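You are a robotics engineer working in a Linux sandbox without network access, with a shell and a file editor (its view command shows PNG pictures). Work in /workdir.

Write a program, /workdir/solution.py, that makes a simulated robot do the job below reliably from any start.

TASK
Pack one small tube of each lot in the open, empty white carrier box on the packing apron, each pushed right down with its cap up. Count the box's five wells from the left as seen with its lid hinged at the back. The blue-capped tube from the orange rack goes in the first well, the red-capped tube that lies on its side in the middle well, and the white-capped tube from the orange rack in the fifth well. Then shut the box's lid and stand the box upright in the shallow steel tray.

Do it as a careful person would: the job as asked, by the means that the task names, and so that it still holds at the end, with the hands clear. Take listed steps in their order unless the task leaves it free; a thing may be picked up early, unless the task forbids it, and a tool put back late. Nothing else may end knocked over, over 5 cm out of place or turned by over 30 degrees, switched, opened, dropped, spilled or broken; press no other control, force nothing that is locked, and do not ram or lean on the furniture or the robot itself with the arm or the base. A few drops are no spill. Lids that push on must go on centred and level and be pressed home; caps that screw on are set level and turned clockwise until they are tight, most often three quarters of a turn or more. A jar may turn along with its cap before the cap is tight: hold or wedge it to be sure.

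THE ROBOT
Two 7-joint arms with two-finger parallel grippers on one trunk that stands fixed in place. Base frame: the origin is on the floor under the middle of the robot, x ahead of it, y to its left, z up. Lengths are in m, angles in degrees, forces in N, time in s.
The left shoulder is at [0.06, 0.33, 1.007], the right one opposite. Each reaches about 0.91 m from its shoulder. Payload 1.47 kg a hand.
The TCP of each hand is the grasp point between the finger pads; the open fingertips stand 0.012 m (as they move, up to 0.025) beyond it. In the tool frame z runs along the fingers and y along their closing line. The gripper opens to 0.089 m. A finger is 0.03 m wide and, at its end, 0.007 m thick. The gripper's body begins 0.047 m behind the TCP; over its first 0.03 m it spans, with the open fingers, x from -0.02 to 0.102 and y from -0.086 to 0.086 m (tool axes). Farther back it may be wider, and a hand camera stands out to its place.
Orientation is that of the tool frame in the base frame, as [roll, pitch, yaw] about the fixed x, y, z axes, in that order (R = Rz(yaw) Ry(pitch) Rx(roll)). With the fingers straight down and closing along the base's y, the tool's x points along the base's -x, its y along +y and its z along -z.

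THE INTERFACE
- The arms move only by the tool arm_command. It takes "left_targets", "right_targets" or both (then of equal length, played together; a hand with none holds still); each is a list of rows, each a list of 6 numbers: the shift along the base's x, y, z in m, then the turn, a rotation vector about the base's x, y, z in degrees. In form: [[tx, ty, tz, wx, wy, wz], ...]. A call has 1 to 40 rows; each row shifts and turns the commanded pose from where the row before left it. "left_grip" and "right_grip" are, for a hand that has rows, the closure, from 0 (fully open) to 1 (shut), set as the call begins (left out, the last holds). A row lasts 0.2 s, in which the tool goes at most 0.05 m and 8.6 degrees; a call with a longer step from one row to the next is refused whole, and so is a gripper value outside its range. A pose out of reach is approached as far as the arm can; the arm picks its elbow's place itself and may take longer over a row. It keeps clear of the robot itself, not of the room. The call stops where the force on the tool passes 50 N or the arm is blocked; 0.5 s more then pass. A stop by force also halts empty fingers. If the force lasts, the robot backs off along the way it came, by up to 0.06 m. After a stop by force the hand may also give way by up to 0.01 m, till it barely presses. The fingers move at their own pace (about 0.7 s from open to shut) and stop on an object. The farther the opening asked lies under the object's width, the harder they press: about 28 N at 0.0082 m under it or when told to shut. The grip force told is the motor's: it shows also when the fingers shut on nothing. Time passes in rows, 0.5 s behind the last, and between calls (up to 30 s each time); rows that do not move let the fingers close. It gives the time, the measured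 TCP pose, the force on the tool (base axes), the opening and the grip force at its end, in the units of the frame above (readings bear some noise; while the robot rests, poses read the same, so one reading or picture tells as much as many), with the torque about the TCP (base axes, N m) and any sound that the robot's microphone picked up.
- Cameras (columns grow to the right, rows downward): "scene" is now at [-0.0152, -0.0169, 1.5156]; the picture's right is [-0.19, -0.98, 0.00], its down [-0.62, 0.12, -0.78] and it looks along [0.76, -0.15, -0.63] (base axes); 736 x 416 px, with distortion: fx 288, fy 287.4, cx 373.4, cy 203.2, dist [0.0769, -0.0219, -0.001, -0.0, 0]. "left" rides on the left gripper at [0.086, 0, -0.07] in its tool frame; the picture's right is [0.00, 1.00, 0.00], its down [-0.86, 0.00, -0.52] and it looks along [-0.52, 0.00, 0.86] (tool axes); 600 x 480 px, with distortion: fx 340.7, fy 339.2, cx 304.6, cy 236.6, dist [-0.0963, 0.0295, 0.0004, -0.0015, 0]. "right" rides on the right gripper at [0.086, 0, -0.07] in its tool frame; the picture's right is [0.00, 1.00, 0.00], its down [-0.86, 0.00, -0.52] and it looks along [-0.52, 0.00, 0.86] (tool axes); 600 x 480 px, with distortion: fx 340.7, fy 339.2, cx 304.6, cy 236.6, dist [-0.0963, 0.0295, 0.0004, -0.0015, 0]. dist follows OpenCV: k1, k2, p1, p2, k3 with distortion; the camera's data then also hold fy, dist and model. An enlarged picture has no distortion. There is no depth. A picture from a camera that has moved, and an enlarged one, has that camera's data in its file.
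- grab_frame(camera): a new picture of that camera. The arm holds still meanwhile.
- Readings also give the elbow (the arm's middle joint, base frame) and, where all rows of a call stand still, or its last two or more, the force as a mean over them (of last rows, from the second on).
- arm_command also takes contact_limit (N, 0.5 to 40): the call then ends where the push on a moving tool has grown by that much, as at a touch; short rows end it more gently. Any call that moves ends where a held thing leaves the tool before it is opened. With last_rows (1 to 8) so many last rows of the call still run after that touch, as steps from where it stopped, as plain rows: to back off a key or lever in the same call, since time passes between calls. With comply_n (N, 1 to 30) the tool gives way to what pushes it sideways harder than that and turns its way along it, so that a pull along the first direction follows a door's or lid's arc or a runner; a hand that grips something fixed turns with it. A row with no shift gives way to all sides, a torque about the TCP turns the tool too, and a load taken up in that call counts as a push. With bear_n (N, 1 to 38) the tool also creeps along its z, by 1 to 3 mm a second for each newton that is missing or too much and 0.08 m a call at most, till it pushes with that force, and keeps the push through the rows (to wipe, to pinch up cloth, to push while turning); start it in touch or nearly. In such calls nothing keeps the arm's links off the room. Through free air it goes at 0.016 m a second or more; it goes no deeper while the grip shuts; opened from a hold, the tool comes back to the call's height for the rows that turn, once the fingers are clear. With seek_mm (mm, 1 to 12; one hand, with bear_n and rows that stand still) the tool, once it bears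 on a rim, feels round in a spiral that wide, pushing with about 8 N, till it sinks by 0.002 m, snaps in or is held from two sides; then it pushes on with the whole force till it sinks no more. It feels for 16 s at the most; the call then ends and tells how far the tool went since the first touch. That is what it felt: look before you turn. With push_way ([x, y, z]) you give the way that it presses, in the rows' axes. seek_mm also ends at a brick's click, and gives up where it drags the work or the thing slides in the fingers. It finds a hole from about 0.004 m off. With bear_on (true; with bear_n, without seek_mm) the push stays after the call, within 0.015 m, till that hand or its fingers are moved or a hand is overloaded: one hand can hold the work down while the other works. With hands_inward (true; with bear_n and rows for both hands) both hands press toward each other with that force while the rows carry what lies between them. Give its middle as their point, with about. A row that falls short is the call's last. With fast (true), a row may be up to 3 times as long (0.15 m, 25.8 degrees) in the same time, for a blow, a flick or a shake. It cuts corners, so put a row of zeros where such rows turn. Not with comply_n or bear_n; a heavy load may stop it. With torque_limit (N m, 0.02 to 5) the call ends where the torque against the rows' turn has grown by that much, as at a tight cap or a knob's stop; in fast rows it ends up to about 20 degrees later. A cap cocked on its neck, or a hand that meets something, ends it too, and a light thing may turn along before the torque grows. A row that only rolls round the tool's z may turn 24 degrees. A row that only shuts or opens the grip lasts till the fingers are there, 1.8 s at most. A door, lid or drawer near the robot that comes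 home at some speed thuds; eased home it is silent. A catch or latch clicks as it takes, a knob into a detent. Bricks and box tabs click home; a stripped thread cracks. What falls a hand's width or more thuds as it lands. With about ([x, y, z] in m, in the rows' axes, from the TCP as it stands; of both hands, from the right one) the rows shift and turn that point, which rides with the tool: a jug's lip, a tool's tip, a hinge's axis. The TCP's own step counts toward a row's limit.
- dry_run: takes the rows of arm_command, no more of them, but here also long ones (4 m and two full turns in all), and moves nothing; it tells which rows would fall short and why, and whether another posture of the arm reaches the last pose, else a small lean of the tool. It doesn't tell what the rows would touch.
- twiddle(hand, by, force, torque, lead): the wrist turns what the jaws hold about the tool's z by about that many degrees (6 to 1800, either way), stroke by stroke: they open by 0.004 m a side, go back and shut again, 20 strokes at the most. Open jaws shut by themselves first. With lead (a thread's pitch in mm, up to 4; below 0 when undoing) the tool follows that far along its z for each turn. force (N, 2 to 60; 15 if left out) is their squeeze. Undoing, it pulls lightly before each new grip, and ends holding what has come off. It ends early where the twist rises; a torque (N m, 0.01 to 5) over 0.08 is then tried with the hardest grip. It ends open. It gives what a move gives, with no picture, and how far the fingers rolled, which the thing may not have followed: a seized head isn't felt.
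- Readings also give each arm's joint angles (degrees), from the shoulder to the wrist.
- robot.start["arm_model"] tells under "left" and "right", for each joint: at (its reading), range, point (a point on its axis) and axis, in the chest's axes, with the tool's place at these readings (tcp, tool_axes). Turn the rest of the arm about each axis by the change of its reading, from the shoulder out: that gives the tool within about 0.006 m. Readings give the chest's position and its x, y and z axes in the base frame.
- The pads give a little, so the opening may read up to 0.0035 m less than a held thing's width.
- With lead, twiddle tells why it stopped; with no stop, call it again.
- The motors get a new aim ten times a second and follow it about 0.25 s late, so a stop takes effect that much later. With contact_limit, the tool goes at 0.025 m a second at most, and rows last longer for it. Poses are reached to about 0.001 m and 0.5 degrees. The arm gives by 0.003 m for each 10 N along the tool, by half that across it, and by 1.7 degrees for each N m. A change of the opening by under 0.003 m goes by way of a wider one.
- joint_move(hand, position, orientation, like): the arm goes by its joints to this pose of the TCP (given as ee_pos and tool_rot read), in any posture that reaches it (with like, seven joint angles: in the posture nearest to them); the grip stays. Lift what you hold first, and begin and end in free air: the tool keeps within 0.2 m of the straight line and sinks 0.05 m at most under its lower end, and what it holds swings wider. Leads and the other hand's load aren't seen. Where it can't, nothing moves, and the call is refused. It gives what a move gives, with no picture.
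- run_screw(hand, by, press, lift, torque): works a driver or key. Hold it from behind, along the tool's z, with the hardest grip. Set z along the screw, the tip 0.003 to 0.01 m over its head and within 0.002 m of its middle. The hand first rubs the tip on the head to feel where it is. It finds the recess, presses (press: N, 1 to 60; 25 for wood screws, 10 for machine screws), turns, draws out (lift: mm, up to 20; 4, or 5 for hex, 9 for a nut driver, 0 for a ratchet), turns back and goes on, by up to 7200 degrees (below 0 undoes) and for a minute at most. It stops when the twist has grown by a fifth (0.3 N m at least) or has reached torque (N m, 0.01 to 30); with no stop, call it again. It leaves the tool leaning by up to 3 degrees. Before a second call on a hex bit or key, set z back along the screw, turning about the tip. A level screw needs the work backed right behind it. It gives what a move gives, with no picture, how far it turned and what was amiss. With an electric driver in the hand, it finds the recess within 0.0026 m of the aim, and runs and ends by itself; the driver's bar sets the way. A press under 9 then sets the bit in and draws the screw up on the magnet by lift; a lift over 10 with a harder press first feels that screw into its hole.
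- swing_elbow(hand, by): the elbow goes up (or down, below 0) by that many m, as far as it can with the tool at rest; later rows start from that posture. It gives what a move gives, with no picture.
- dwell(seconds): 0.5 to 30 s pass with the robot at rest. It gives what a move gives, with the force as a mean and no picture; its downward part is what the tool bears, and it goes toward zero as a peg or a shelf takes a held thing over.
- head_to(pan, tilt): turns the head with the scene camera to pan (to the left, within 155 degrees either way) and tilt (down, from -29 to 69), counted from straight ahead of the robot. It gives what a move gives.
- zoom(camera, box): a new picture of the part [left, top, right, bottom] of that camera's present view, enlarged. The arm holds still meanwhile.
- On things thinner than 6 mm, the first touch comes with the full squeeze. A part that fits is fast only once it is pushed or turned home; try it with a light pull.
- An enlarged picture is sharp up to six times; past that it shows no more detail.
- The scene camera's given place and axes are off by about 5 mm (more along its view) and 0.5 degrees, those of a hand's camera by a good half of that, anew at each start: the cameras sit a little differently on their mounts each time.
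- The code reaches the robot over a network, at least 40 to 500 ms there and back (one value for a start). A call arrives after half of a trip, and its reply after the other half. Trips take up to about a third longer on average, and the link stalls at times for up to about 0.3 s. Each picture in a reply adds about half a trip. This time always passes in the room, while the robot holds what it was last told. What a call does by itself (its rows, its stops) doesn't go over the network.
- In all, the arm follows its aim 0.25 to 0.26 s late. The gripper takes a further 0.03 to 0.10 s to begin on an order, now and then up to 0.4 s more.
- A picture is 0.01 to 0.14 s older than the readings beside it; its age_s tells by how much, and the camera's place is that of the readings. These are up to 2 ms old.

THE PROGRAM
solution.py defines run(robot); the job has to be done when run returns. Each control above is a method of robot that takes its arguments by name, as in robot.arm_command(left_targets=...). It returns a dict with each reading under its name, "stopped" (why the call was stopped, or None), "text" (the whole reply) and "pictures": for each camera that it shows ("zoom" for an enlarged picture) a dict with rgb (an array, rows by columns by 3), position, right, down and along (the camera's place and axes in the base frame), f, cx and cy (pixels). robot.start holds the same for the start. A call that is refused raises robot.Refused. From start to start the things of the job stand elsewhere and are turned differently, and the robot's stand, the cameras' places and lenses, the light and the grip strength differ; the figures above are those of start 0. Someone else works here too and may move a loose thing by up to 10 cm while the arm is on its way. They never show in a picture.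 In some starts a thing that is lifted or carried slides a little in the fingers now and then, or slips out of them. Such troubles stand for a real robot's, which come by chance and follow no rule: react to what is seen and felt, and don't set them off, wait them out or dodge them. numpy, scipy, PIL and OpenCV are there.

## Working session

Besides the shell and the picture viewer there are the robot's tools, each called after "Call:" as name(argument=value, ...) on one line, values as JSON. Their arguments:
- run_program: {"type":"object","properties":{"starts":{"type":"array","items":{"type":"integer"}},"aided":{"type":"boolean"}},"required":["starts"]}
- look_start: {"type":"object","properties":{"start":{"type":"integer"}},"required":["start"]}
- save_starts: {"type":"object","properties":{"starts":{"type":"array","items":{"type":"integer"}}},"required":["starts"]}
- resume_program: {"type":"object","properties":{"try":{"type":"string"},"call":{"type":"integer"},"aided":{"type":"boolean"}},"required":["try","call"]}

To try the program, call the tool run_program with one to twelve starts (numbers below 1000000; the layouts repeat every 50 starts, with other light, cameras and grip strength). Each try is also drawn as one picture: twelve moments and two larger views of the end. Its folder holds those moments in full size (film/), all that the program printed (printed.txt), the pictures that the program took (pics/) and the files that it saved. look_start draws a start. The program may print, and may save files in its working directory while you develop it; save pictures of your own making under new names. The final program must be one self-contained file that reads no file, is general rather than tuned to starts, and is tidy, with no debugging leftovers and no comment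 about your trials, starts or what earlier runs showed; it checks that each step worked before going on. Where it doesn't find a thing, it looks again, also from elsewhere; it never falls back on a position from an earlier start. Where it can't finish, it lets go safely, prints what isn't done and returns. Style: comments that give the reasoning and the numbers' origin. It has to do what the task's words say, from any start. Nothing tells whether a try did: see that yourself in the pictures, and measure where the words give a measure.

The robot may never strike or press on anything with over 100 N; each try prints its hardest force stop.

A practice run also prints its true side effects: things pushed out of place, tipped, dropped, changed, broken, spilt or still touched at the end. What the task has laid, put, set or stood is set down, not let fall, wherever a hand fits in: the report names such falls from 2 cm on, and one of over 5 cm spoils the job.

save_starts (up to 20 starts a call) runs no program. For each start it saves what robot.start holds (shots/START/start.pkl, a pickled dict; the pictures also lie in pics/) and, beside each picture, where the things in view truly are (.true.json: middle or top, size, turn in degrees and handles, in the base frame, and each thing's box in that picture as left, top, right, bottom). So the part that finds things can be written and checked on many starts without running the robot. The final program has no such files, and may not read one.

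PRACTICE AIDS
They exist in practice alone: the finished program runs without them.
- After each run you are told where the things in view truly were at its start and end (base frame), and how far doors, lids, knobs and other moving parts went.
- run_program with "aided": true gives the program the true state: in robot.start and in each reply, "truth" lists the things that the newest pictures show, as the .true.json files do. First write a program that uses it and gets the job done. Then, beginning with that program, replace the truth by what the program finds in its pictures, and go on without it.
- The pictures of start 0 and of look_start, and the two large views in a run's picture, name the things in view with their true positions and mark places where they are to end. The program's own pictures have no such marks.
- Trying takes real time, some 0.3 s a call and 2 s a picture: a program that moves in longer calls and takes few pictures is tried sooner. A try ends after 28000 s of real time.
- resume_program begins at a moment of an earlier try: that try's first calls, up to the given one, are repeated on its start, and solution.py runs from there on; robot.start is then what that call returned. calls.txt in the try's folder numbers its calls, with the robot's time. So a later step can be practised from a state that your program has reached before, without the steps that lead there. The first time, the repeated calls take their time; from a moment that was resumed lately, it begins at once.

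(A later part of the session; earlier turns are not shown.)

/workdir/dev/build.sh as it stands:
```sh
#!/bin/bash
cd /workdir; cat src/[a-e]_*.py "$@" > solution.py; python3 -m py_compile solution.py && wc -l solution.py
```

```bash
cd /workdir; cat src/c_things.py src/d_eyes.py
```

```text
# ------------------------------------------------------------------------------------ the things
# Their sizes are measured on enlarged pictures of them. The colour bounds lie half way between
# the colours that they tell apart.

class Thing:
    """Something on the apron, given by the middle of its underside and the heading of its x axis.

    SIZE is its bounding block and VIEW the width of a picture that shows it well. SPAN is how far
    it can be turned either way before it looks the same, PLAY how coarsely it may be searched for,
    and VAGUE how much higher or lower its outline may seem, as when a rounded rim shows several edges.
    What is carried goes at one of its LEVELS over the table, with the fingers asked to shut
    SQUEEZE under its thickness; they come down on it slowly over the last DIVE.
    """

    SPAN, PLAY, VAGUE = 90, 0.004, 0.003

    def __init__(self, foot, yaw, name):
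        self.foot, self.yaw, self.name = np.array(foot, float), float(wrap(yaw)), name
        self.axes = turned(yaw)

    def at(self, foot, yaw):
        return type(self)(foot, yaw, self.name)

    def place(self, points):
        return self.foot + np.asarray(points) @ self.axes.T

    def local(self, points):
        return (points - self.foot) @ self.axes

    @property
    def crown(self):
        return self.foot + UP * self.SIZE[2]

    def blocks(self):
        return [Block(self.foot, self.yaw, self.SIZE)]

    def shape(self):
        return np.vstack([block.shape() for block in self.blocks()])

    def sights(self, picture):
        """Pairs of a picture, in the tint that shows it best, and an outline to be sought there."""
        return [(picture, self.EDGES)]

    def exact_sights(self, picture):
        return self.sights(picture)

    def looks_right(self, picture):
        """Whether more than the outline fits."""
        return True

    def hunt(self, pictures, reach, span, depth=0.0):
        """The likeliest pose within reach, span and depth of this one, and its score."""
        places = self.foot + lattice((-reach, reach), (-reach, reach), (-depth, depth), step=1.5 * self.PLAY)
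        sights = [sight for picture in pictures for sight in self.sights(picture)]
        poses, scores = search(sights, places, self.yaw, min(span, self.SPAN), self.PLAY)
        return self.at(poses[0, :3], poses[0, 3]), scores[0]

    def refined(self, pictures, depth=0.0):
        """The exact pose near this one, and the share of the outline that is seen there."""
        sights = [sight for picture in pictures for sight in self.exact_sights(picture)]
        pose, share = fit(sights, np.r_[self.foot, self.yaw], (0.005, 0.005, depth, 5 * (self.SPAN > 0)))
        return self.at(pose[:3], pose[3]), share


class Rack(Thing):
    SIZE, VIEW = (0.136, 0.058, 0.022), 0.22
    HOLES = lattice((-0.052, 0.052), (-0.013, 0.013), (0.003, 0.003), step=0.0261)

    def sights(self, picture):
        return [(picture.tinted("orange"), rectangle(*self.SIZE, sign=-1))]


class Tray(Thing):
    SIZE, VIEW, PLAY = (0.130, 0.090, 0.016), 0.24, 0.005
    EDGES = rectangle(0.127, 0.087, 0.015, corner=0.012)  # the rim's crest, without the round corners
    FLOOR = 0.004

    def contains(self, points):
        """Whether points are over the flat part of the floor."""
        return (np.abs(self.local(points)[..., :2]) < [0.056, 0.036]).all(-1)

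    def walls(self):
        return [Block(self.place(np.multiply(middle, side)), self.yaw, size) for side in (1, -1)
                for middle, size in (((0.0605, 0, 0), (0.009, 0.09, 0.016)), ((0, 0.0405, 0), (0.13, 0.009, 0.016)))]


class ShutBox(Thing):
    SIZE, VIEW = (0.080, 0.022, 0.052), 0.15
    EDGES = rectangle(*SIZE)
    # It is carried just clear of the table, of the tray's rim and the rack, or of anything.
    LEVELS, SQUEEZE, DIVE = (0.012, 0.034, 0.065), 0.006, 0.025

    def looks_right(self, picture):
        # The lid is blank, where open wells or the tray's rim show steps of 20 % and more.
        lid = self.place(lattice((-0.035, 0.035), (-0.007, 0.007), (0.052, 0.052), step=0.001))
        marks = np.abs(steps(picture.light, max(1, 0.0004 * picture.scale(self.crown))))
        return np.percentile(picture.read(marks, lid), 99) < 0.12

    def grasps(self):
        """Across its thickness, with the fingertips down to its middle and well over the tray's rim."""
        return [Grasp(Pose(self.place([0, 0, 0.028]), self.yaw + turn, lean, (0, 0, 0.025)), 0.045, 0.022)
                for turn in (0, 180) for lean in (15, 30)]


class Box(Thing):
    """The open box. Its x runs from the first well to the fifth, and the lid is hinged toward +y."""

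    SIZE, VIEW, SPAN, VAGUE = (0.080, 0.022, 0.051), 0.15, 180, 0.0
    # The rim's inner edge at the front and the ends, then the tip of the lid's flap, the fold
    # between flap and lid, and the lid's two sides.
    RIM = np.vstack([line((-0.0395, -0.0105, 0.051), (0.0395, -0.0105, 0.051), 20, 1),
                     line((-0.0395, 0.0105, 0.051), (-0.0395, -0.0105, 0.051), 10, 1),
                     line((0.0395, -0.0105, 0.051), (0.0395, 0.0105, 0.051), 10, 1)])
    FLAP = line((0.034, 0.0135, 0.0739), (-0.034, 0.0135, 0.0739), 12, 1)
    EDGES = np.vstack([RIM, FLAP, line((0.04, 0.0218, 0.07), (-0.04, 0.0218, 0.07), 8),
                       line((0.04, 0.0106, 0.051), (0.04, 0.0218, 0.07), 4),
                       line((-0.04, 0.0106, 0.051), (-0.04, 0.0218, 0.07), 4)])
    LEVELS, SQUEEZE, DIVE = (0.007, 0.026, 0.06), 0.006, 0.025

    def well(self, colour, height):
        return self.place([0.015 * (WELLS[colour] - 3), 0, height])

    def blocks(self):
        return super().blocks() + [Block(self.place([0, 0.017, 0.051]), self.yaw, (0.080, 0.012, 0.024))]

    def exact_sights(self, picture):
        # The lid tells the front from the back, but it can bend.
        return [(picture, self.RIM)]

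    def looks_right(self, picture):
        # The machine's nests and the rack's front have a like outline, but are black and orange.
        flap = picture.colour(self.place(self.FLAP[:, :3] + [0, 0.004, -0.002]))
        inside = picture.colour(self.place(self.RIM[:20, :3] + [0, 0.003, 0]))
        return flap.mean() > -0.6 and max(flap @ TINTS["orange"], inside @ TINTS["orange"]) < 0.35

    def views(self, hand, slant=0):
        """Poses for looking at it from straight above and from four sides; slant spares reach."""
        sides = ((0, 32, 0.22), (-75, 45, 0.18), (-38, 12, 0.18), (38, 12, 0.18), (75, 45, 0.18))
        return [viewpoint(self.crown, hand.radial(self.foot) + turn * (1 - slant / 120), lean + slant, distance)
                for turn, lean, distance in sides]

    def side_grasp(self, end):
        """Across the thickness at one end (-1 or 1), coming in so flat that it passes under the lid."""
        pose = Pose(self.place([0.02 * end, 0, 0.03]), self.yaw + 90 + 90 * end, 55, (0.015, 0, 0.024))
        return Grasp(pose, 0.045, 0.022, -pose.axes[:, 2])

    def grasps(self):
        """From above by both ends, which the open fingers just span, or else from the side."""
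        return [Grasp(Pose(self.place([0, -0.004, 0.034]), self.yaw + turn, lean, (0, 0, 0.013)), OPEN, 0.080)
                for turn in (90, -90) for lean in (0, 12, -12, 25)] + [self.side_grasp(-1), self.side_grasp(1)]


class Tube(Thing):
    """A tube, named by its cap's colour. It is 0.047 long and 0.010 thick; its cap 0.0083 and 0.0126."""

    PLAY, VAGUE = 0.002, 0.0
    # It is carried clear of the table, the rack, the box's rim or the lid, with the full squeeze.
    LEVELS, SQUEEZE, DIVE = (0.012, 0.031, 0.061, 0.09), 0.013, 0.012
    WIDTH = 0.032  # the fingers come with 0.01 to spare on each side of the cap

    @property
    def ends(self):
        return self.place([self.TOP, self.BOTTOM])

    def along(self, distance):
        return self.TOP + distance * unit(self.BOTTOM - self.TOP)

    def sights(self, picture):
        return [(picture.tinted(self.name), cylinder(self.TOP, self.along(0.0083), 0.0063, self.local(picture.eye)))]

    def looks_right(self, picture):
        colour = picture.colour(self.place(self.CAP + lattice((-0.003, 0.003), (-0.003, 0.003), (0, 0), step=0.002)))
        red, blue = colour @ TINTS["red"], colour @ TINTS["blue"]
        return self.name == ("red" if red > 0.45 else "blue" if blue > 0.135 else "white" if blue > -0.1 else None)


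# A tube that is to be packed is held by its cap at 30 degrees to the fingers. It then hangs from
# a corner of their tips, and the hand stays clear of the open lid as the tube goes down.

class StandingTube(Tube):
    SIZE, VIEW, SPAN = (0.013, 0.013, 0.047), 0.07, 0
    TOP, BOTTOM = np.array([0, 0, 0.047]), np.zeros(3)
    CAP = np.array([0, 0, 0.0425])  # where the cap's colour is read
    UPRIGHT = 30                    # the hand's lean at which the held tube stands upright

    # A white cap's shaded side can be darker than the steel. So it is sought by its bright top, and
    # told from other round things by its silhouette and the dark far wall of the recess in that top.

    def sights(self, picture):
        if self.name != "white":
            return super().sights(picture)
        halves = [arc(self.TOP, side * UP, 0.0063, self.local(picture.eye)) for side in (1, -1)]
        return [(picture.tinted("white"), np.vstack(halves))]

    def exact_sights(self, picture):
        tinted, cap = super().sights(picture)[0]
        if self.name == "white":
            recess = arc(self.TOP, UP, 0.0043, self.local(picture.eye))
            cap[:, 6], recess[:, 6] = 0, -1
            cap = np.vstack([cap, recess])
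        return [(tinted, cap)]

    def cap_grasps(self, hand):
        return [Grasp(Pose(self.crown, hand.radial(self.foot) + turn, 30, (0.008, 0, 0.0165)), self.WIDTH, 0.013)
                for turn in (-8, 30, -45)]


class LyingTube(Tube):
    """Its x runs from the cap to the bottom."""

    SIZE, VIEW, SPAN = (0.047, 0.013, 0.013), 0.10, 180
    TOP, BOTTOM = np.array([-0.0235, 0, 0.0066]), np.array([0.0235, 0, 0.0051])
    CAP, UPRIGHT = np.array([-0.0195, 0, 0.012]), -30

    def sights(self, picture):
        # The clear body and a white cap can be brighter or darker than the steel, and the label may
        # face down. So it is the silhouette that counts, whichever way its edges step.
        eye, (tinted, cap) = self.local(picture.eye), super().sights(picture)[0]
        body = np.vstack([flanks(self.along(0.012), self.along(0.029), 0.0049, eye),
                          flanks(self.along(0.029), self.BOTTOM, 0.0049, eye),
                          arc(self.BOTTOM, unit(self.BOTTOM - self.TOP), 0.0048, eye)])
        body[:, 6] = 0
        cap[:, 6] *= self.name != "white"
        return [(tinted, cap), (picture, body)]

    def hunt(self, pictures, reach, span, depth=0.0):
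        # The silhouette changes as the tube turns, so each eighth of a turn gets its own.
        sectors = (self.at(self.foot, self.yaw + turn) for turn in range(0, 2 * span, 45))
        return max((Thing.hunt(tube, pictures, reach, min(span, 23), depth) for tube in sectors), key=lambda found: found[1])

    def cap_grasps(self, hand):
        # The hand will stand the tube up by leaning back 90 degrees while it turns toward the
        # robot. The wrist can follow that if the cap points roughly to this hand's own side.
        pose = Pose(self.place([-0.016, 0, 0]), self.yaw, 60, tip_corner(self.WIDTH))
        return [Grasp(pose, self.WIDTH, 0.013)] if 35 < -hand.side * hand.twist(pose) < 125 else []

    def grasps(self):
        """To lay it down in another place or direction: across the body, or else by both ends."""
        across = [Grasp(Pose(self.place([x, 0, 0]), self.yaw + turn, lean, tip_corner(self.WIDTH)), self.WIDTH, 0.011)
                  for lean in (0, 20, 40) for x, turn in ((-0.008, 0), (0.017, 180))]
        # With a corner of the fingers at its ends, it can be taken from alongside a wall, or from afar.
        return across + [Grasp(Pose(self.foot - heading(yaw) * back, yaw, lean, tip_corner(0.062)), 0.062, 0.047)
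                         for lean, back in ((20, 0.003), (45, 0), (65, -0.002)) for yaw in (self.yaw + 90, self.yaw - 90)]


# ------------------------------------------------------------------------------------ the scene

# Shares of an outline that lie on edges. A thing shows 0.7 or more of its own; clutter and
# look-alikes stay under LIKELY as a rule, and well under SURE.
LIKELY, SURE = 0.6, 0.75

# Until its mount is known, a camera may be this much nearer or farther than it is told: three
# times the error that is to be expected along its view.
DEPTH = 0.012


class Scene:
    """What the hand cameras have found on the apron."""

    def __init__(self, link, hands):
        self.link, self.hands = link, hands
        self.table = BENCH  # until study_box has measured it
        self.edge = None    # the x of its front edge
        self.things = {}

    def blocks(self, *but):
        return [block for name, thing in self.things.items() if name not in but for block in thing.blocks()]

    def fixtures(self, front=0.0):
        """The strip where the machine's low nests stand: from 0.31 behind the edge, or from that x."""
        return Block(np.array([max(front, self.edge + 0.31) + 0.1, 0, self.table]), 0, (0.2, 2.0, 0.024))

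    def obstacles(self, thing, *but):
        """What fingers must keep off as they take a thing, which may lie in the tray or on the rack."""
        blocks = self.blocks(thing.name, "tray", *but) + self.things["tray"].walls()
        if thing.foot[2] < self.table + 0.002:
            blocks.append(self.fixtures(thing.shape()[:, 0].max() + 0.005))
        return [block for block in blocks if block.foot[2] + block.size[2] > thing.foot[2] + 0.001]

    def apron(self, front, back, step, sides=(-0.52, 0.34)):
        """Places on the table, from so far to so far behind its edge; the apron's width by default."""
        return lattice((self.edge + front, self.edge + back), sides, (self.table, self.table), step=step)

    def look(self, hand, at=None, width=None):
        """A whole picture, or an enlarged one that is so wide at that place."""
        if not self.link.at_rest:
            # A picture is older than its readings, so the arm has to be quite still.
            self.link.call("dwell", seconds=0.5)
        if at is None:
            data = self.link.call("grab_frame", camera=hand.name)["pictures"][hand.name]
        else:
            ahead = (at - hand.place(CAMERA)) @ hand.axes @ CAMERA_AXES
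            middle, whole = through_lens(hand.lens, ahead), np.array(hand.lens["rgb"].shape[1::-1])
            size = whole * np.clip(width / ahead[2] * hand.lens["f"] / whole[0], 1 / 6, 1)
            corner = np.clip([middle.real, middle.imag] - size / 2, 0, whole - size)
            box = np.r_[corner, corner + size].astype(int).tolist()
            data = self.link.call("zoom", camera=hand.name, box=box)["pictures"]["zoom"]
        hand.offsets.append(data["position"] - hand.place(CAMERA))
        picture = Picture(data, hand, self.hands)
        if hand.steel is None:
            hand.steel = np.median(picture.colours[picture.clear > 0], axis=0)
        return picture

    def recognise(self, hands, thing, reach, span):
        """Look closely for a thing near where it is expected; gives it and its share."""
        pictures = [self.look(hand, thing.crown, thing.VIEW) for hand in hands]
        depth = 0.0 if hands[0].calibrated else DEPTH
        found, share = thing.hunt(pictures, reach, span, depth)[0].refined(pictures, depth or thing.VAGUE)
        share *= found.looks_right(pictures[0])
        return found.at(np.r_[found.foot[:2], thing.foot[2]], found.yaw), share

    def confirm(self, name, *hands, reach=0.009):
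        """Measure a known thing again; someone may have moved it."""
        found, share = self.recognise(hands, self.things[name], reach, 10)
        if share < LIKELY:
            raise Trouble(f"the {name}{' tube' * (name in WELLS)} is not seen where it should be")
        self.things[name] = found
        return found

    def find_edge(self, pictures):
        """The table's front edge: a long step across the view from the dark floor to bright steel."""
        places = lattice((0.3, 0.65), (0, 0), (self.table, self.table), step=0.004)
        edge = line((0, -0.35, 0), (0, 0.25, 0), 80, 1)
        poses, scores = search([(picture, edge) for picture in pictures], places, 0, 0, 0.004, finest=0.004)
        return poses[0, 0] if scores[0] > 0.1 else None

    def hints(self, kind, name, places, pictures):
        """Each picture's four likeliest poses of a thing among the places, with the hand that sees it."""
        hints = []
        for picture in pictures:
            # Bare steel is smooth and need not be searched.
            crowns = places + UP * kind.SIZE[2]
            busy = blurred(np.abs(steps(picture.light, 1)), 0.35 * kind.SIZE[1] * np.median(picture.scale(crowns)))
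            worth = places[picture.shows(crowns) & (picture.read(busy, crowns) > 0.035)]
            if not len(worth):
                continue
            thing = kind(worth.mean(0), 0, name)
            poses, scores = search(thing.sights(picture), worth, 0, kind.SPAN, kind.PLAY, finest=kind.PLAY)
            for _ in range(4):
                if len(poses) and scores[0] > 0.25:
                    foot = poses[0, :3]
                    if kind is not Tray and "tray" in self.things and self.things["tray"].contains(foot):
                        foot = foot + UP * Tray.FLOOR
                    hints.append((scores[0], picture.hand, thing.at(foot, poses[0, 3])))
                    apart = np.linalg.norm(poses[:, :2] - poses[0, :2], axis=1) > 0.02
                    poses, scores = poses[apart], scores[apart]
        return [hint[1:] for hint in sorted(hints, key=lambda hint: -hint[0])]

    def candidates(self, name, kinds, depth, pictures):
        """Hints for each kind in turn; the later searches are only made if they are asked for."""
        if name not in WELLS:
            for kind in kinds:
                # The rack's place is behind the apron, in line with the machine's fixtures.
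                places = self.apron(0.01, 0.43 if kind is Rack else depth, 1.5 * kind.PLAY)
                yield from self.hints(kind, name, places, pictures)
            return
        rack, tray, closer = self.things.get("rack"), self.things.get("tray"), None
        if rack and name != "red":
            # These tubes come from the rack, and one that has slipped may lie on top of it.
            holes = rack.HOLES[:, None] + lattice((-0.006, 0.006), (-0.006, 0.006), (0, 0), step=0.003)
            top = lattice((-0.068, 0.068), (-0.029, 0.029), (rack.SIZE[2],) * 2, step=0.003)
            nearest = min(self.hands, key=lambda hand: np.linalg.norm(hand.tcp - rack.foot))
            closer = [self.look(nearest, rack.crown, rack.VIEW)]
            yield from self.hints(StandingTube, name, rack.place(holes.reshape(-1, 3)), closer)
        known, places = self.blocks("tray", name) + (tray.walls() if tray else []), self.apron(0.01, depth, 0.003)
        places = places[clearance(places[:, None], known) > 0.002] if known else places
        # A lying tube's edges are fainter than those of the things around it, so these are masked.
        yield from self.hints(LyingTube, name, places, [picture.without(known) for picture in pictures])
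        yield from self.hints(StandingTube, name, places, pictures)
        if closer:
            yield from self.hints(LyingTube, name, rack.place(top), closer)

    def lookouts(self):
        """Pictures from one place after another, and how far behind the table's edge to search them.

        Both hands look down from side by side, high enough to see the whole apron. The fingers
        hide a part of it, so they look from three places, and ever farther back: the machine's
        fixtures begin 0.29 behind the edge. At last one hand looks behind the box.
        """
        for x, y, depth in ((0.53, -0.06, 0.255), (0.45, -0.11, 0.3), (0.60, -0.01, 0.36)):
            for hand in self.hands:
                hand.release(OPEN)
                hand.swing_to(Pose([x, y + 0.19 * hand.side, self.table + 0.28], 0, 40))
            yield [self.look(hand) for hand in self.hands], depth
        box = self.things.get("box")
        if isinstance(box, Box):
            hand, other = self.by_reach(box)
            other.park()
            for view in filter(hand.reaches, box.views(hand)[1:]):
                hand.fly(view)
                yield [self.look(hand)], 0.36

    def by_reach(self, thing):
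        """Both hands, the one whose shoulder is nearer to the thing first."""
        return sorted(self.hands, key=lambda hand: np.linalg.norm(thing.foot - SHOULDER[hand.name]))

    def survey(self, boxes, tubes):
        """Find the rack, the tray, the box (as one of these kinds) and these tubes afresh."""
        wanted = {"rack": [Rack], "tray": [Tray], "box": boxes}
        wanted.update({name: [LyingTube, StandingTube] for name in WELLS if name in tubes})
        self.things, shares = {}, dict.fromkeys(wanted, LIKELY)
        for pictures, depth in self.lookouts():
            self.edge = self.edge or self.find_edge(pictures)
            for name, kinds in wanted.items():
                if self.edge is None or shares[name] >= SURE:
                    continue
                for hand, hint in self.candidates(name, kinds, depth, pictures):
                    found, share = self.recognise([hand], hint, 0.012, 180)
                    if share > shares[name]:
                        self.things[name], shares[name] = found, share
                    if share >= SURE:
                        break
            if min(shares.values()) >= SURE:
                return
        missing = [name + " tube" * (name in WELLS) for name in wanted if name not in self.things]
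        if missing:
            raise Trouble("not found: " + ", ".join(missing))

    def study_box(self, hand):
        """Look at the open box from all round, to learn its pose and how this camera sits on its mount.

        A tube has only about 0.001 to spare in its well, and the mount is off by several times
        that. Its error turns with the hand while the box stays, so the views tell them apart.
        """
        box, pictures = self.things["box"], []
        for views in zip(*(box.views(hand, slant) for slant in (0, 10, 20, 30))):
            for view in list(filter(hand.reaches, views))[:1]:
                hand.fly(view)
                pictures.append(self.look(hand, box.crown, box.VIEW))
        if len(pictures) < 3:
            raise Trouble("the box stands too far away to be looked at from all sides")

        def reading(flip, depth):
            hand.mount = np.r_[0, 0, depth, 0, 0, 0]
            found = [box.at(box.foot, box.yaw + flip).hunt([picture], 0.012, 10) for picture in pictures]
            return sum(score for _, score in found), hand.mount, [one for one, _ in found]

        # One view can mistake the side of the hinge, on which the wells' order depends, or take the
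        # ledge inside for a rim that is farther away. So all vote on the side and on the depth.
        readings = (reading(flip, depth) for flip in (0, 180) for depth in np.linspace(-DEPTH, DEPTH, 7))
        _, hand.mount, seen = max(readings, key=lambda reading: reading[0])

        # The unknowns are the box's pose and the mount, the latter with the errors told for it.
        # Once one hand has measured the table's height, it holds for the other too.
        first = not any(other.calibrated for other in self.hands)
        slack = np.array([0.01, 0.01, 0.01 if first else 0.0003, 5, 0.003, 0.003, 0.005, 0.006, 0.006, 0.006])
        corners = Box.RIM[[0, 19, 20, 39]]
        for _ in range(2):  # the second pass mends a view that had locked on a wrong edge
            pixels = [picture.project(one.refined([picture], 0.003)[0].place(corners[:, :3]))
                      for picture, one in zip(pictures, seen)]
            guess = np.r_[seen[0].foot[:2], self.table, seen[0].yaw]

            def misses(change):
                points = placed(corners, guess + change[:4])[0]
                errors = np.concatenate([(picture.project(points, change[4:]) - at) / picture.scale(points)
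                                         for picture, at in zip(pictures, pixels)])
                return np.r_[errors.real, errors.imag]

            change = robust(misses, slack, 0.0002)
            pose, hand.mount = guess + change[:4], change[4:]
            seen = [box.at(pose[:3], pose[3])] * len(pictures)
        box, share = seen[0].refined(pictures)
        hand.calibrated = share >= LIKELY
        if not hand.calibrated:
            hand.mount = np.zeros(6)
            raise Trouble("the views of the box do not agree")
        if first:
            rise = UP * (box.foot[2] - self.table)
            self.things = {name: thing.at(thing.foot + rise, thing.yaw) for name, thing in self.things.items()}
            self.table = box.foot[2]
        self.things["box"] = box.at(np.r_[box.foot[:2], self.table], box.yaw)
```

```bash
cd /workdir; cat src/e_job.py
```

```text
# ------------------------------------------------------------------------------------ the job

class Job:
    """The steps of the job. Forces of 2 to 4 N stand for a touch: the readings' noise is about 1 N."""

    def __init__(self, robot):
        link = Link(robot)
        self.left, self.right = self.hands = Hand(link, "left"), Hand(link, "right")
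        self.scene = Scene(link, self.hands)
        self.loose = set(WELLS)  # the tubes that are known to be outside the box
        self.packed = set()      # those that were seen in their wells and felt to be right down
        self.lid_tried = False
        self.barred = []         # poses of grasps that turned out not to work
        self.load = None         # the thing last taken, and the tool's place, axes and pose just then

    @property
    def box(self):
        return self.scene.things["box"]

    def other(self, hand):
        return self.right if hand is self.left else self.left

    # ---- handling

    def fits(self, hand, grasp, thing, *but):
        """Whether a hand can come down to a grasp, clear of other things and of the machine."""
        wrist = grasp.pose.place([0, 0, -0.25])
        return (hand.reaches(grasp.pose, grasp.off(0.04, 0.06))
                and not any(np.linalg.norm(wrist - pose.place([0, 0, -0.25])) < 0.03 for pose in self.barred)
                and (wrist[0] < self.scene.edge + 0.25 or wrist[2] > self.scene.table + 0.2)
                and clearance(grasp.shape(), self.scene.obstacles(thing, *but)) > 0.004)

    def take(self, hand, thing, grasp):
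        """Close in on a grasp, and grip."""
        lying = isinstance(thing, LyingTube)
        before, pose = (grasp.off(back, 0.005 * lying) for back in (thing.DIVE, 0.0))
        met = hand.go(grasp.off(0.04), before, step=0.015, touch=4)
        if not met:
            hand.settle(before)
        if met or hand.go(pose, step=0.005, touch=4):
            self.barred.append(grasp.pose)
            raise Trouble(f"the {hand.name} hand met something on its way to a grasp")
        if lying:
            # The fingertips must reach under the tube's middle: feel for the table, and stay just
            # over it with what they grow in length as they shut.
            hand.shift(-UP * 0.008, 0.001, touch=2)
            hand.shift(UP * 0.0012 + hand.axes @ (tip_corner(grasp.width) - tip_corner(grasp.thickness)))
        hand.grip(grasp.thickness, thing.SQUEEZE)
        self.load = thing, hand.tcp, hand.axes, grasp._replace(pose=hand.pose)

    def in_hand(self, points):
        """Points of the load as it stood when it was taken, in the tool frame."""
        _, tcp, axes, _ = self.load
        return (points - tcp) @ axes

    def carry(self, hand, goal, levels):
        thing, scene = self.load[0], self.scene
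        shape, blocks = self.in_hand(thing.shape()), scene.blocks(thing.name) + [scene.fixtures()]
        # First straight up, to the lowest level at which the load is clear of everything.
        for level in levels:
            lift = UP * (scene.table + level - hand.place(shape)[:, 2].min())
            if lift[2] > 0.004 and clearance(hand.place(shape) + lift, blocks) > 0.005:
                break
        start, manner = hand.pose.moved(lift), {"point": shape.mean(0), "step": 0.02, "turn": 7}
        way = route(hand, start, goal, shape, levels, blocks, scene.table, scene.edge)
        # The arm gets round a limit that it overruns only a little, by swinging its elbow.
        if hand.ease(start, *way, **manner) < -10:
            self.barred.append(hand.pose)
            raise Trouble(f"the {hand.name} arm cannot carry it there from this grasp")
        hand.shift(lift)
        hand.go(*way, **manner)

    def set_down(self, hand, grasp):
        """Lower the load till it touches, a little farther if it has slid up, and let go."""
        if not hand.go(grasp.off(0, -0.005), step=0.002, touch=2.5):
            hand.shift(-UP * 0.01, 0.002, touch=2.5)
        hand.release(grasp.width)
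        hand.go(grasp.off(0.04), grasp.off(0.04, 0.06), step=0.02)

    def spots(self, near):
        """Places on the middle of the apron, back from the edge and short of the machine, nearest first."""
        spots = self.scene.apron(0.07, 0.22, 0.01, (-0.25, 0.2))
        return spots[np.argsort(np.linalg.norm(spots[:, :2] - near[:2], axis=1))]

    def is_free(self, thing, margin):
        return clearance(thing.shape(), self.scene.blocks(thing.name)) > margin

    def in_tray(self, thing):
        return self.scene.things["tray"].contains(thing.shape()).all()

    def move(self, name, goals):
        """Move a thing to the best of the goals, (cost, thing there), that one grasp can bring it to.

        The costs are in degrees, to which come those of the hand's twist and lean. A lean over 30
        counts far more, as it brings the wrist near to flipping over.
        """
        thing, options = self.scene.things[name], []
        goals = [(cost, goal) for cost, goal in goals if self.in_tray(goal) or self.is_free(goal, 0.008)]
        ends = [goal.grasps() for _, goal in goals]
        for hand in self.hands:
            for k, grasp in enumerate(thing.grasps()):
                if hand.calibrated and self.fits(hand, grasp, thing):
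                    for (cost, goal), there in zip(goals, ends):
                        if self.fits(hand, there[k], goal):
                            twist = max(abs(hand.twist(grasp.pose)), abs(hand.twist(there[k].pose)))
                            lean = abs(grasp.pose.lean) + 6 * max(0, grasp.pose.lean - 30)
                            options.append((cost + lean + 0.1 * twist, hand, k, goal))
        for _, hand, k, goal in sorted(options, key=lambda option: option[0])[:100]:
            grasp, end = thing.grasps()[k], goal.grasps()[k]
            hover = grasp.off(0.04, 0.06)  # high enough to see over the lid
            then = grasp.pose, end.pose, end.off(0.04, 0.06)
            if hand.posture(hand.over(hover), hover, *then)[0] > 10:
                break
        else:
            raise Trouble(f"the {name}{' tube' * (name in WELLS)} cannot be grasped where it is")
        self.other(hand).park()
        hand.fly(hover, then=then, width=grasp.width)
        thing = self.scene.confirm(name, hand, reach=0.012)
        self.take(hand, thing, thing.grasps()[k])
        self.carry(hand, end.off(0, thing.LEVELS[1 if self.in_tray(goal) else 0]), thing.LEVELS)
        if self.in_tray(goal):
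            self.scene.confirm("tray", hand)
        self.set_down(hand, end)
        self.scene.things[name] = goal
        self.scene.confirm(name, hand, reach=0.012)
        hand.park()

    # ---- making ready

    def cap_grasp(self, tube, *but):
        """The first hand and grasp (by its number) that can take a tube as it is needed for packing."""
        for hand in (self.right, self.left):
            for k, grasp in enumerate(tube.cap_grasps(hand)):
                if self.fits(hand, grasp, tube, *but):
                    return hand, k
        return None

    def suits(self, box, margin):
        """Whether both hands can work on the box there: lid at the back, with room around it."""
        if abs(wrap(box.yaw + 90)) > 8 or not self.is_free(box, 0.018 + margin):
            return False
        # The farthest reaches are those over the end wells: from the front with a tube, and from
        # the side to press it. The right hand also has to look at the box from all round.
        box = box.at(box.foot + [margin, 0, 0], box.yaw)
        return self.right.reaches(*box.views(self.right)) and all(
            hand.reaches(Pose(box.well(name, 0.13), box.yaw + 90 - turn * hand.side, 33))
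            for hand in self.hands for name in ("blue", "white") for turn in (0, 90))

    def working_place(self):
        """The box as it should stand; as it does, unless there is a clearly better place.

        A tube that slips can skitter some 0.1, so the best place is 0.17 from the table's edge,
        which is as far from the machine's fixtures, and in the middle of both reaches. The box
        must leave room to take each loose tube from above. If it is in the way of the grasp by
        the cap, that tube has to be laid elsewhere first, which is worth 0.04.
        """
        above, by_cap = [], []
        for tube in (self.scene.things[name] for name in self.loose):
            way = self.cap_grasp(tube, "box")
            if way:
                (by_cap if isinstance(tube, LyingTube) else above).append(tube.cap_grasps(way[0])[way[1]])
            if isinstance(tube, LyingTube):
                above += [grasp for grasp in tube.grasps()
                          if any(self.fits(hand, grasp, tube, "box") for hand in self.hands)][:1]
        above, by_cap = (np.vstack([np.empty((0, 3)), *map(Grasp.shape, grasps)]) for grasps in (above, by_cap))

        def distance(foot):
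            depth = foot[..., 0] - self.scene.edge
            return np.abs(depth - 0.17) + 2 * np.maximum(0, 0.13 - depth) + 0.1 * np.abs(foot[..., 1])

        def cost(box, margin):
            if clearance(above, box.blocks()) < 0.006 + margin or not self.suits(box, margin):
                return np.inf
            return distance(box.foot) + 0.04 * (clearance(by_cap, box.blocks()) < 0.008 + margin)

        best, least = self.box, cost(self.box, 0.0) - 0.025
        spots = self.spots(self.box.foot)
        for spot in spots[np.argsort(distance(spots))]:
            if distance(spot) < least:
                # The margin allows for the box's sliding in the fingers.
                there = cost(self.box.at(spot, -90), 0.007)
                if there < least:
                    best, least = self.box.at(spot, -90), there
        if least == np.inf:
            raise Trouble("there is no room to work on the box")
        return best

    def half_way(self, name):
        """A free place near both shoulders, where a thing can be taken anew in any direction."""
        spots = self.spots(np.array([0.55, 0.04]))
        return spots[np.argmax(clearance(spots[:, None], self.scene.blocks(name)) > 0.065)]

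    def stage(self):
        """Bring the box to its working place, in two goes if one grasp cannot turn it that far."""
        for _ in range(4):
            place = self.working_place()
            if place is self.box:
                return
            spot = self.half_way("box")
            self.move("box", [(0, place)] + [(90 + abs(short), place.at(spot, place.yaw + short))
                                            for short in range(-180, 180, 15)])
        raise Trouble("the box could not be brought to its working place")

    def lay_ready(self, name):
        """Lay a tube where it can be taken by its cap: across the apron, with room around it."""
        tube = self.scene.things[name]
        if not isinstance(tube, LyingTube):
            raise Trouble(f"the {name} tube cannot be grasped where it is")

        def ready(goal):
            # It must still be within grasp if it comes down 0.01 off its place.
            misses = lattice((-0.01, 0.01), (-0.01, 0.01), (0, 0), step=0.02)
            return self.is_free(goal, 0.035) and all(self.cap_grasp(goal.at(goal.foot + miss, goal.yaw)) for miss in misses)

        # If one grasp cannot turn it that far, it takes two goes.
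        spot, near = self.half_way(name), np.array([self.scene.edge + 0.16, tube.foot[1]])
        goals = [(300, tube.at(spot, yaw)) for yaw in range(-180, 180, 30)]
        for yaw in (-90, 90):
            places = filter(ready, (tube.at(spot, yaw) for spot in self.spots(near)[::3]))
            goals += [(200 * np.linalg.norm(goal.foot[:2] - near), goal) for goal in islice(places, 15)]
        self.move(name, goals)

    # ---- packing

    def pick(self, name):
        """Take a tube by its cap; gives the hand that holds it."""
        for _ in range(2):
            if not self.cap_grasp(self.scene.things[name]):
                self.lay_ready(name)
        tube = self.scene.things[name]
        way = self.cap_grasp(tube)
        if not way:
            raise Trouble(f"the {name} tube cannot be taken by its cap")
        hand, k = way
        pose, lean = tube.cap_grasps(hand)[k].pose, tube.UPRIGHT
        packing = Pose(self.box.well(name, 0.1), self.box.yaw + np.copysign(90, lean), lean)
        hand.fly(viewpoint(tube.crown, pose.yaw, 36, 0.22), then=(pose, packing))
        # A look from above, and a last one from just over the grasp.
        for reach, height in ((0.012, 0.04), (0.006, None)):
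            tube = self.scene.confirm(name, hand, reach=reach)
            grasps = tube.cap_grasps(hand)
            if not grasps:
                raise Trouble(f"the {name} tube has turned out of reach")
            if height:
                hand.go(grasps[k].off(height), width=tube.WIDTH)
        self.take(hand, tube, grasps[k])
        return hand

    def sight_bottom(self, hand, bottom):
        """Measure with both cameras where the held tube's lower end is, in the tool frame."""
        expected = hand.place(bottom)
        pictures = [self.scene.look(one, expected, 0.06) for one in (self.other(hand), hand)]
        for picture in pictures:
            picture.clear[:] = 1  # it is seen between the fingers, closer to them than their mask's margin
        sights = [(picture, arc(TCP, -UP, 0.005, picture.eye - expected)) for picture in pictures]
        # The tube can slide and swing between the pads, but hardly along their closing line.
        places = expected + lattice((-0.008, 0.008), (-0.003, 0.003), (-0.008, 0.008), step=0.001) @ hand.axes.T
        pose, share = fit(sights, search(sights, places, 0, 0, 0.001)[0][0], (0.003, 0.003, 0.003, 0))
        if share < 0.55:
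            raise Trouble("the tube does not hang from the fingers as it should")
        return (pose[:3] - hand.tcp) @ hand.axes

    def insert(self, hand):
        """Lower the held tube into its well as far as the fingers can follow, and let it slide down."""
        tube, watcher = self.load[0], self.other(hand)
        top, bottom = self.in_hand(tube.ends)

        def over(height, aside=TCP):
            """The pose with the tube upright, its bottom so high in its well, and the hand in front."""
            lean = np.degrees(np.arctan2((top - bottom)[0], (bottom - top)[2]))
            lean = np.copysign(np.clip(abs(lean), 26, 35), lean)
            at = self.box.well(tube.name, height) + self.box.axes @ aside
            return Pose(at, self.box.yaw + np.copysign(90, lean), lean, bottom)

        # The tube comes from in front of its own well, so that it cannot slip into another.
        gate = [0, -0.032, 0]
        self.carry(hand, over(tube.LEVELS[0], gate), tube.LEVELS)
        # The other hand looks along the row of wells, across the holding hand's own view.
        view = viewpoint(self.box.well(tube.name, 0.065), self.box.yaw + 90 - 90 * watcher.side, 76, 0.25)
        watcher.fly(view.moved(UP * 0.05 - heading(view.yaw) * 0.05), view)
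        hand.go(over(0.061, gate), step=0.012, point=bottom)
        for aside in np.array([[0, 0, 0], [0, 0, 0], [1, 0, 0], [-1, 0, 0], [0, 1, 0], [0, -1, 0]]) * 0.0009:
            self.scene.confirm("box", watcher, hand, reach=0.006)
            self.loose.discard(tube.name)  # should it slip from here on, its well is the first place to look
            hand.go(over(0.060), step=0.012, point=bottom)
            bottom = self.sight_bottom(hand, bottom)
            hand.settle(over(0.056, aside), bottom)
            # The wells proper begin at the dividers, 0.035 high; steer the bottom down to there.
            for height in (0.049, 0.043, 0.039, 0.036):
                hand.shift((over(height, aside).place(bottom) - hand.place(bottom)) * [0.8, 0.8, 1])
            # Go on down till the fingertips' slanting edge is 0.001 over the front wall's rim.
            near, far = self.box.local(hand.place(np.array([[-0.015, 0, 0.025], [0.015, 0, 0.025]])))
            room = near[2] + (far[2] - near[2]) * (-0.011 - near[1]) / (far[1] - near[1]) - 0.052
            if room < 0.006:
                raise Trouble("the tube has slid too far up between the fingers")
            if not hand.shift(-UP * min(room, 0.02), 0.002, touch=3):
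                break
            # It stands on a divider. Draw it out and measure again, then feel round a little.
            hand.go(over(0.061), over(0.061, gate), step=0.012, point=bottom)
        else:
            raise Trouble(f"the {tube.name} tube does not enter its well")
        hand.release(0.021)
        del self.scene.things[tube.name]
        hand.shift(UP * 0.02 - self.box.axes[:, 1] * 0.01)
        hand.shift(UP * 0.04 - self.box.axes[:, 1] * 0.04, 0.02)
        hand.park()

    def press(self, hand, name):
        """See that a tube is in its well, and push it right down with a corner of the shut fingers."""
        yaw = self.box.yaw + 90 - 90 * hand.side
        hand.fly(viewpoint(self.box.crown, yaw, 35, 0.17), then=(Pose(self.box.well(name, 0.07), yaw, 35),))
        box = self.scene.confirm("box", hand)
        # It may be on the well's floor, 0.002 high, or still about where the fingers let it go.
        caps = (StandingTube(box.well(name, height), 0, name) for height in (0.002, 0.009, 0.016))
        if not any(self.scene.recognise([hand], cap, 0.003, 0)[1] > 0.7 for cap in caps):
            self.loose.add(name)
            raise Trouble(f"the {name} tube is not seen in its well")
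        # Right down, the cap's top is 0.049 high. Pressing a little forward of its middle spares the lid.
        home = Pose(box.well(name, 0.049) - box.axes[:, 1] * 0.002, yaw, 35, tip_corner(0.0))
        hand.go(home.moved(UP * 0.035), width=0.0)
        hand.settle(home.moved(UP * 0.035))
        if not hand.go(home.moved(UP * 0.005), step=0.005, touch=4):
            hand.settle(home.moved(UP * 0.005))
        for force in (3, 8):
            hand.shift(UP * (home.tcp[2] - 0.004 - hand.tcp[2]), 0.001, touch=force)
            down = hand.tcp[2] < home.tcp[2] + 0.0012
            if down:
                break
        hand.shift(UP * 0.05)
        hand.park()
        if not down:
            raise Trouble(f"the {name} tube does not go right down")
        self.packed.add(name)

    def shut_lid(self):
        """The left hand steadies the light box by its end, and a right finger folds the lid over."""
        holder, pusher, along = self.left, self.right, self.box.axes[:, 0]
        hold = self.box.side_grasp(-1)
        holder.fly(hold.off(0.05, 0.03), then=(hold.pose,), width=hold.width)
        box = self.scene.confirm("box", holder)
        self.take(holder, box, box.side_grasp(-1))

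        width = 0.05  # so wide that the front finger stays clear of the box

        def finger(back, height):
            """The pose with the rear finger's tip so far behind the wells and so high."""
            return Pose(box.place([0.013, back - width / 2, height]), box.yaw + 180, 45, tip_corner(width))

        # The finger goes down behind the lid, draws it forward and presses its front edge home.
        pusher.fly(finger(0.034, 0.11).moved(along * 0.06), finger(0.034, 0.10), width=width)
        pusher.go(finger(0.034, 0.057), step=0.01)
        pusher.settle(finger(0.034, 0.057))
        self.lid_tried = True
        for back, height in ((0.010, 0.059), (-0.003, 0.058), (-0.008, 0.054), (-0.008, 0.048)):
            touched = pusher.go(finger(back, height), step=0.002, touch=4)
        # The shut lid is 0.052 high; 0.002 more would be 5 degrees ajar.
        home = touched and box.local(pusher.place(tip_corner(width)))[2] < 0.054
        pusher.shift(UP * 0.03)
        pusher.shift(along * 0.06 + UP * 0.02, 0.02)
        holder.release(hold.width)
        holder.go(hold.off(0.05), hold.off(0.08, 0.02), step=0.015)
        for hand in self.hands:
            hand.park()
        if not home:
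            raise Trouble("the lid was not felt to come home")
        self.scene.things["box"] = ShutBox(box.foot, box.yaw, "box")

    def stand_in_tray(self):
        """Move the shut box till it is seen to stand wholly on the tray's floor."""
        hand = self.right
        for _ in range(4):
            tray = self.scene.things["tray"]
            hand.fly(viewpoint(tray.foot, hand.radial(tray.foot), 35, 0.27))
            tray = self.scene.confirm("tray", hand, reach=0.015)
            if self.in_tray(self.box) and self.in_tray(self.scene.confirm("box", hand)):
                hand.park()
                return
            # Lengthwise it has the most room. If no hand reaches both box and tray, it takes two goes.
            goals = [(0, self.box.at(tray.foot + UP * tray.FLOOR, tray.yaw + turn)) for turn in (0, 180)]
            self.move("box", goals + [(90, self.box.at(self.half_way("box"), yaw)) for yaw in (-90, 90)])
        raise Trouble("the box does not stand wholly in the tray")

    def work(self):
        """Do what is left of the job, going by a fresh look."""
        self.scene.survey([ShutBox, Box] if self.lid_tried else [Box], self.loose)
        if isinstance(self.box, Box):
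            nearer, farther = self.scene.by_reach(self.box)
            for hand in (nearer, farther):
                if hand is nearer or not hand.calibrated:
                    self.other(hand).park()
                    self.scene.study_box(hand)
                    self.stage()
            for hand in self.hands:
                hand.park()
            for name in WELLS:
                presser = self.left
                if name in self.loose:
                    self.stage()
                    hand = self.pick(name)
                    self.insert(hand)
                    presser = self.other(hand)
                if name not in self.packed:
                    self.press(presser, name)
            self.shut_lid()
        self.left.park()
        self.stand_in_tray()

    # ---- after trouble

    def put_down(self, hand):
        """Set the load down as it stood or lay: where it was taken, or on the nearest free place."""
        thing, tcp, _, grasp = self.load
        if np.linalg.norm(hand.tcp - tcp) < 0.003:
            return  # it has not been lifted
        for spot in np.vstack([np.r_[thing.foot[:2], self.scene.table], self.spots(thing.foot)]):
            there, end = thing.at(spot, thing.yaw), grasp._replace(pose=grasp.pose.moved(spot - thing.foot))
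            if self.is_free(there, 0.02) and self.fits(hand, end, there):
                # Things may no longer be where they were seen, so it goes over all and comes down by touch.
                self.carry(hand, end.off(0, thing.LEVELS[-1]), thing.LEVELS[-1:])
                self.set_down(hand, end)
                return
        raise Trouble("there is no free place to put it down")

    def lower(self, hand):
        """Lower the load where it is till it bears on something."""
        hand.shift(-UP * 0.12, 0.003, touch=2.5)

    def withdraw(self, hand):
        """Let go and leave along the fingers, which is clear of whatever is between them."""
        hand.release(min(OPEN, hand.opening + 0.012))
        if hand.tcp[2] < self.scene.table + 0.12:
            hand.shift(-hand.axes[:, 2] * 0.05)
        hand.park()

    def clear_up(self):
        """Get both hands empty and out of the way, the one that is already empty first."""
        for hand in sorted(self.hands, key=lambda hand: hand.holds is not None):
            if hand.holds is not None and isinstance(self.load[0], Tube):
                self.loose.add(self.load[0].name)
            for step in (self.put_down, self.lower):
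                if hand.holds is None or attempt(step, hand):
                    break
            # The stop for a lost load can come as late as in the next call.
            any(attempt(self.withdraw, hand) for _ in range(3))

    def undone(self):
        steps = [f"the {name}-capped tube is not packed" for name in WELLS if name not in self.packed]
        if not isinstance(self.scene.things.get("box"), ShutBox):
            steps.append("the lid is not known to be shut")
        return steps + ["the box is not known to stand in the tray"]


def attempt(step, *arguments):
    """Run a step and tell whether it went through. No fault may keep the hands from letting go."""
    try:
        step(*arguments)
    except Exception as trouble:
        print(f"Trouble: {trouble}")
        return False
    return True


def run(robot):
    job = Job(robot)
    for _ in range(8):
        if attempt(job.work):
            print("Done: the three tubes are packed, and the shut box stands in the tray.")
            return
        job.clear_up()
    print("Not done: " + "; ".join(job.undone()) + ".")
```

```bash
cd /workdir; cat dev/hook.py; dev/build.sh dev/hook.py; time python3 dev/mock.py 0 12 2>&1 | tail -20
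```

```text
# ---- development hooks ----
import pickle, sys as _sys, time as _time
_f=open('say.txt','w'); _cf=open('calls.pkl','wb'); CALLS=[]; _p=print; LOG=[]; TR={}; JOB=[]
def say(*a): _p('%6.1f'%JOB[0].scene.link.reply['time_s'],*a,file=_f,flush=True)
import traceback as _tb
def print(*a):
    say('PRINT',*a); _p('%.0f'%JOB[0].scene.link.reply['time_s'],str(a[0])[:110])
    e=_sys.exc_info()[1]
    if e is not None: say('   at',' > '.join(f.name for f in _tb.extract_tb(e.__traceback__) if f.name!='g'))
    if e is not None and not isinstance(e,Trouble): say(_tb.format_exc())
np.set_printoptions(precision=2,suppress=True,linewidth=200)
TN={'blue':'small tube','red':'red-capped old-lot tube','white':'racked small tube','box':'carrier box','tray':'steel tray','rack':'tube rack'}
def _wrap(cls,name,after=None,before=None):
    f=getattr(cls,name)
    def g(self,*a,**k):
        if before: before(self,*a,**k)
        r=f(self,*a,**k)
        if after: after(self,r,*a,**k)
        return r
    setattr(cls,name,g)
_wrap(Job,'__init__',lambda s,r,*a:JOB.append(s))
def _call(s,rep,control,**k):
    for t in rep.get('truth') or []:
        c=t.get('centre',t.get('top'))
        if t['name'] in('carrier box','box lid') and c[0]>0.88 or t['name']=='tube rack' and c[2]<0.8: continue
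        TR[t['name']]=t
    if control in('zoom','grab_frame'):
        d=rep['pictures']['zoom' if control=='zoom' else k['camera']]
        fr=_sys._getframe(); names=[]
        while fr: names.append(fr.f_code.co_name); fr=fr.f_back
        names=[n for n in names if n not in('g','_call','call','look','<listcomp>','<genexpr>')]; names=[n for n in names[:names.index('run')] if n not in('attempt','work')]
        j=JOB[0]
        LOG.append(dict(tag='/'.join(names[::-1]),hand=k['camera'],rep={a:b for a,b in s.reply.items() if a not in('pictures','text','truth','arm_model')},cam={a:b for a,b in d.items() if a!='rgb'},T=dict(TR),mount={h.name:h.mount for h in j.hands},table=j.scene.table,
                        things={n:(type(t).__name__,t.foot,t.yaw) for n,t in j.scene.things.items()}))
        pickle.dump(LOG,open('log.pkl','wb'))
    CALLS.append(dict(n=len(CALLS)+1,control=control,k=k,rep={a:b for a,b in rep.items() if a not in('pictures','truth','arm_model')},T=dict(TR))); pickle.dump(CALLS[-1],_cf); _cf.flush()
    if rep.get('stopped') and 'as was asked' not in rep['stopped']: say('STOP',rep['stopped'][:120])
_wrap(Link,'call',_call)
def _err(t):
    T=TR.get(TN[t.name])
    return '' if not T else f"err {1000*(t.foot[:2]-T['centre'][:2])} {wrap(t.yaw-T['yaw']):.1f} tilt {T['tilt']} z {T['centre'][2]}"
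def _refined(s,r,pictures,*a):
    say(f"   #{len(LOG)-1} {LOG[-1]['tag']} {type(s).__name__} {s.name} {np.round(r[0].foot,3).tolist()} {r[0].yaw:.0f} share {r[1]:.2f} looks {r[0].looks_right(pictures[0])} n{len(pictures)}",_err(r[0]))
_wrap(Thing,'refined',_refined)
_wrap(Scene,'find_edge',lambda s,r,*a:say('edge',r))
_wrap(Scene,'study_box',lambda s,r,h:say('studied',h.name,'table %.4f'%s.table,1000*h.mount[:3],np.degrees(h.mount[3:]),_err(s.things['box'])))
_wrap(Job,'sight_bottom',lambda s,r,h,b:say('bottom',1000*r,'change',1000*(r-b)))
for _n in('move','lay_ready','pick','insert','press','shut_lid','stand_in_tray','clear_up','put_down','lower'):
    _wrap(Job,_n,None,lambda s,*a,_n=_n,**k:say(_n.upper(),*[getattr(x,'name',x) for x in a if isinstance(x,(str,Hand))]))
def _send(s,r,rows,width=None,touch=None):
    if touch is not None and r: say('   touch',s.name,_sys._getframe(3).f_code.co_name,'z %.4f'%s.tcp[2],s.reading('contact_force'))
_wrap(Hand,'send',_send)

_wrap(Job,'take',lambda s,r,h,t,g,**k:say('   took',h.name,t.name,'opening %.4f'%h.opening,'yaw %.0f lean %.0f twist %.0f'%(g.pose.yaw,g.pose.lean,h.twist(g.pose))))
_wrap(Job,'set_down',None,lambda s,h,g:say('   SET_DOWN',h.name,np.round(g.pose.tcp,3).tolist(),'yaw %.0f lean %.0f twist %.0f'%(g.pose.yaw,g.pose.lean,h.twist(g.pose)),h.reading('joint angles')))
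def _swing(s,r,p,*then):
    if _sys._getframe(2).f_code.co_name=='fly':
        e,q=s.posture(p,*then); say('REPOSTURE',s.name,_sys._getframe(3).f_code.co_name,'ease %.0f'%e,np.round(q).tolist(),'diff %.0f'%np.abs(q-s.reading('joint angles')).max())
_wrap(Hand,'swing_to',_swing)
1719 solution.py
12 ok, 0 failed
real	2m17.899s
user	2m11.456s
sys	0m6.597s
```

```bash
cd /workdir; ls runs | tail -15; ls runs/026* | head -30; cat dev/say.sh; cat dev/calls.py | head -40
```

```text
025_start2
025_start5
025_start7
026_start50
026_start51
026_start53
026_start54
026_start56
026_start58
026_start59
026_start60
026_start61
026_start62
026_start63
026_start67
runs/026_start50:
calls.pkl
calls.txt
film
film.png
log.pkl
pics
printed.txt
say.txt
solution.py

runs/026_start51:
calls.pkl
calls.txt
film
film.png
log.pkl
pics
printed.txt
say.txt
solution.py

runs/026_start53:
calls.pkl
calls.txt
film
film.png
log.pkl
pics
printed.txt
#!/bin/bash
# usage: say.sh RUN [from_t] [to_t]
grep -v "study_box Box" /workdir/runs/$1/say.txt | awk -v a=${2:-0} -v b=${3:-99999} '$1+0>=a && $1+0<=b' | sed 's/recognise/rec/; s/ looks True//; s/StandingTube/ST/; s/LyingTube/LT/' | cut -c1-170
import pickle,sys,numpy as np,glob
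def calls(run):
    out=[]
    with open(glob.glob(f'/workdir/runs/{run}/calls.pkl')[0],'rb') as f:
        try:
            while True: out.append(pickle.load(f))
        except EOFError: return out
if __name__=='__main__':
    a,b=float(sys.argv[2]),float(sys.argv[3])
    for c in calls(sys.argv[1]):
        r=c['rep']
        if c['control'] in('arm_command','joint_move','swing_elbow') and a<=r['time_s']<=b:
            k=c['k']; h=k.get('hand') or('left' if 'left_targets' in k else 'right')
            rows=np.array(k.get(h+'_targets',[[0]*6]))
            print(c['n'],r['time_s'],c['control'][:5],h[0],len(rows),np.round(rows.sum(0)[:3],3).tolist(),'->',np.round(r[h+'_ee_pos'],3).tolist(),np.round(r[h+'_tool_rot']).astype(int).tolist(),'q',np.round(r[h+'_joint angles']).astype(int).tolist(),'el',np.round(r[h+'_elbow'],2).tolist(),(r['stopped'] or '')[:60])
            if '-t' in sys.argv: print('     ',r['text'][:int(sys.argv[-1])])
```

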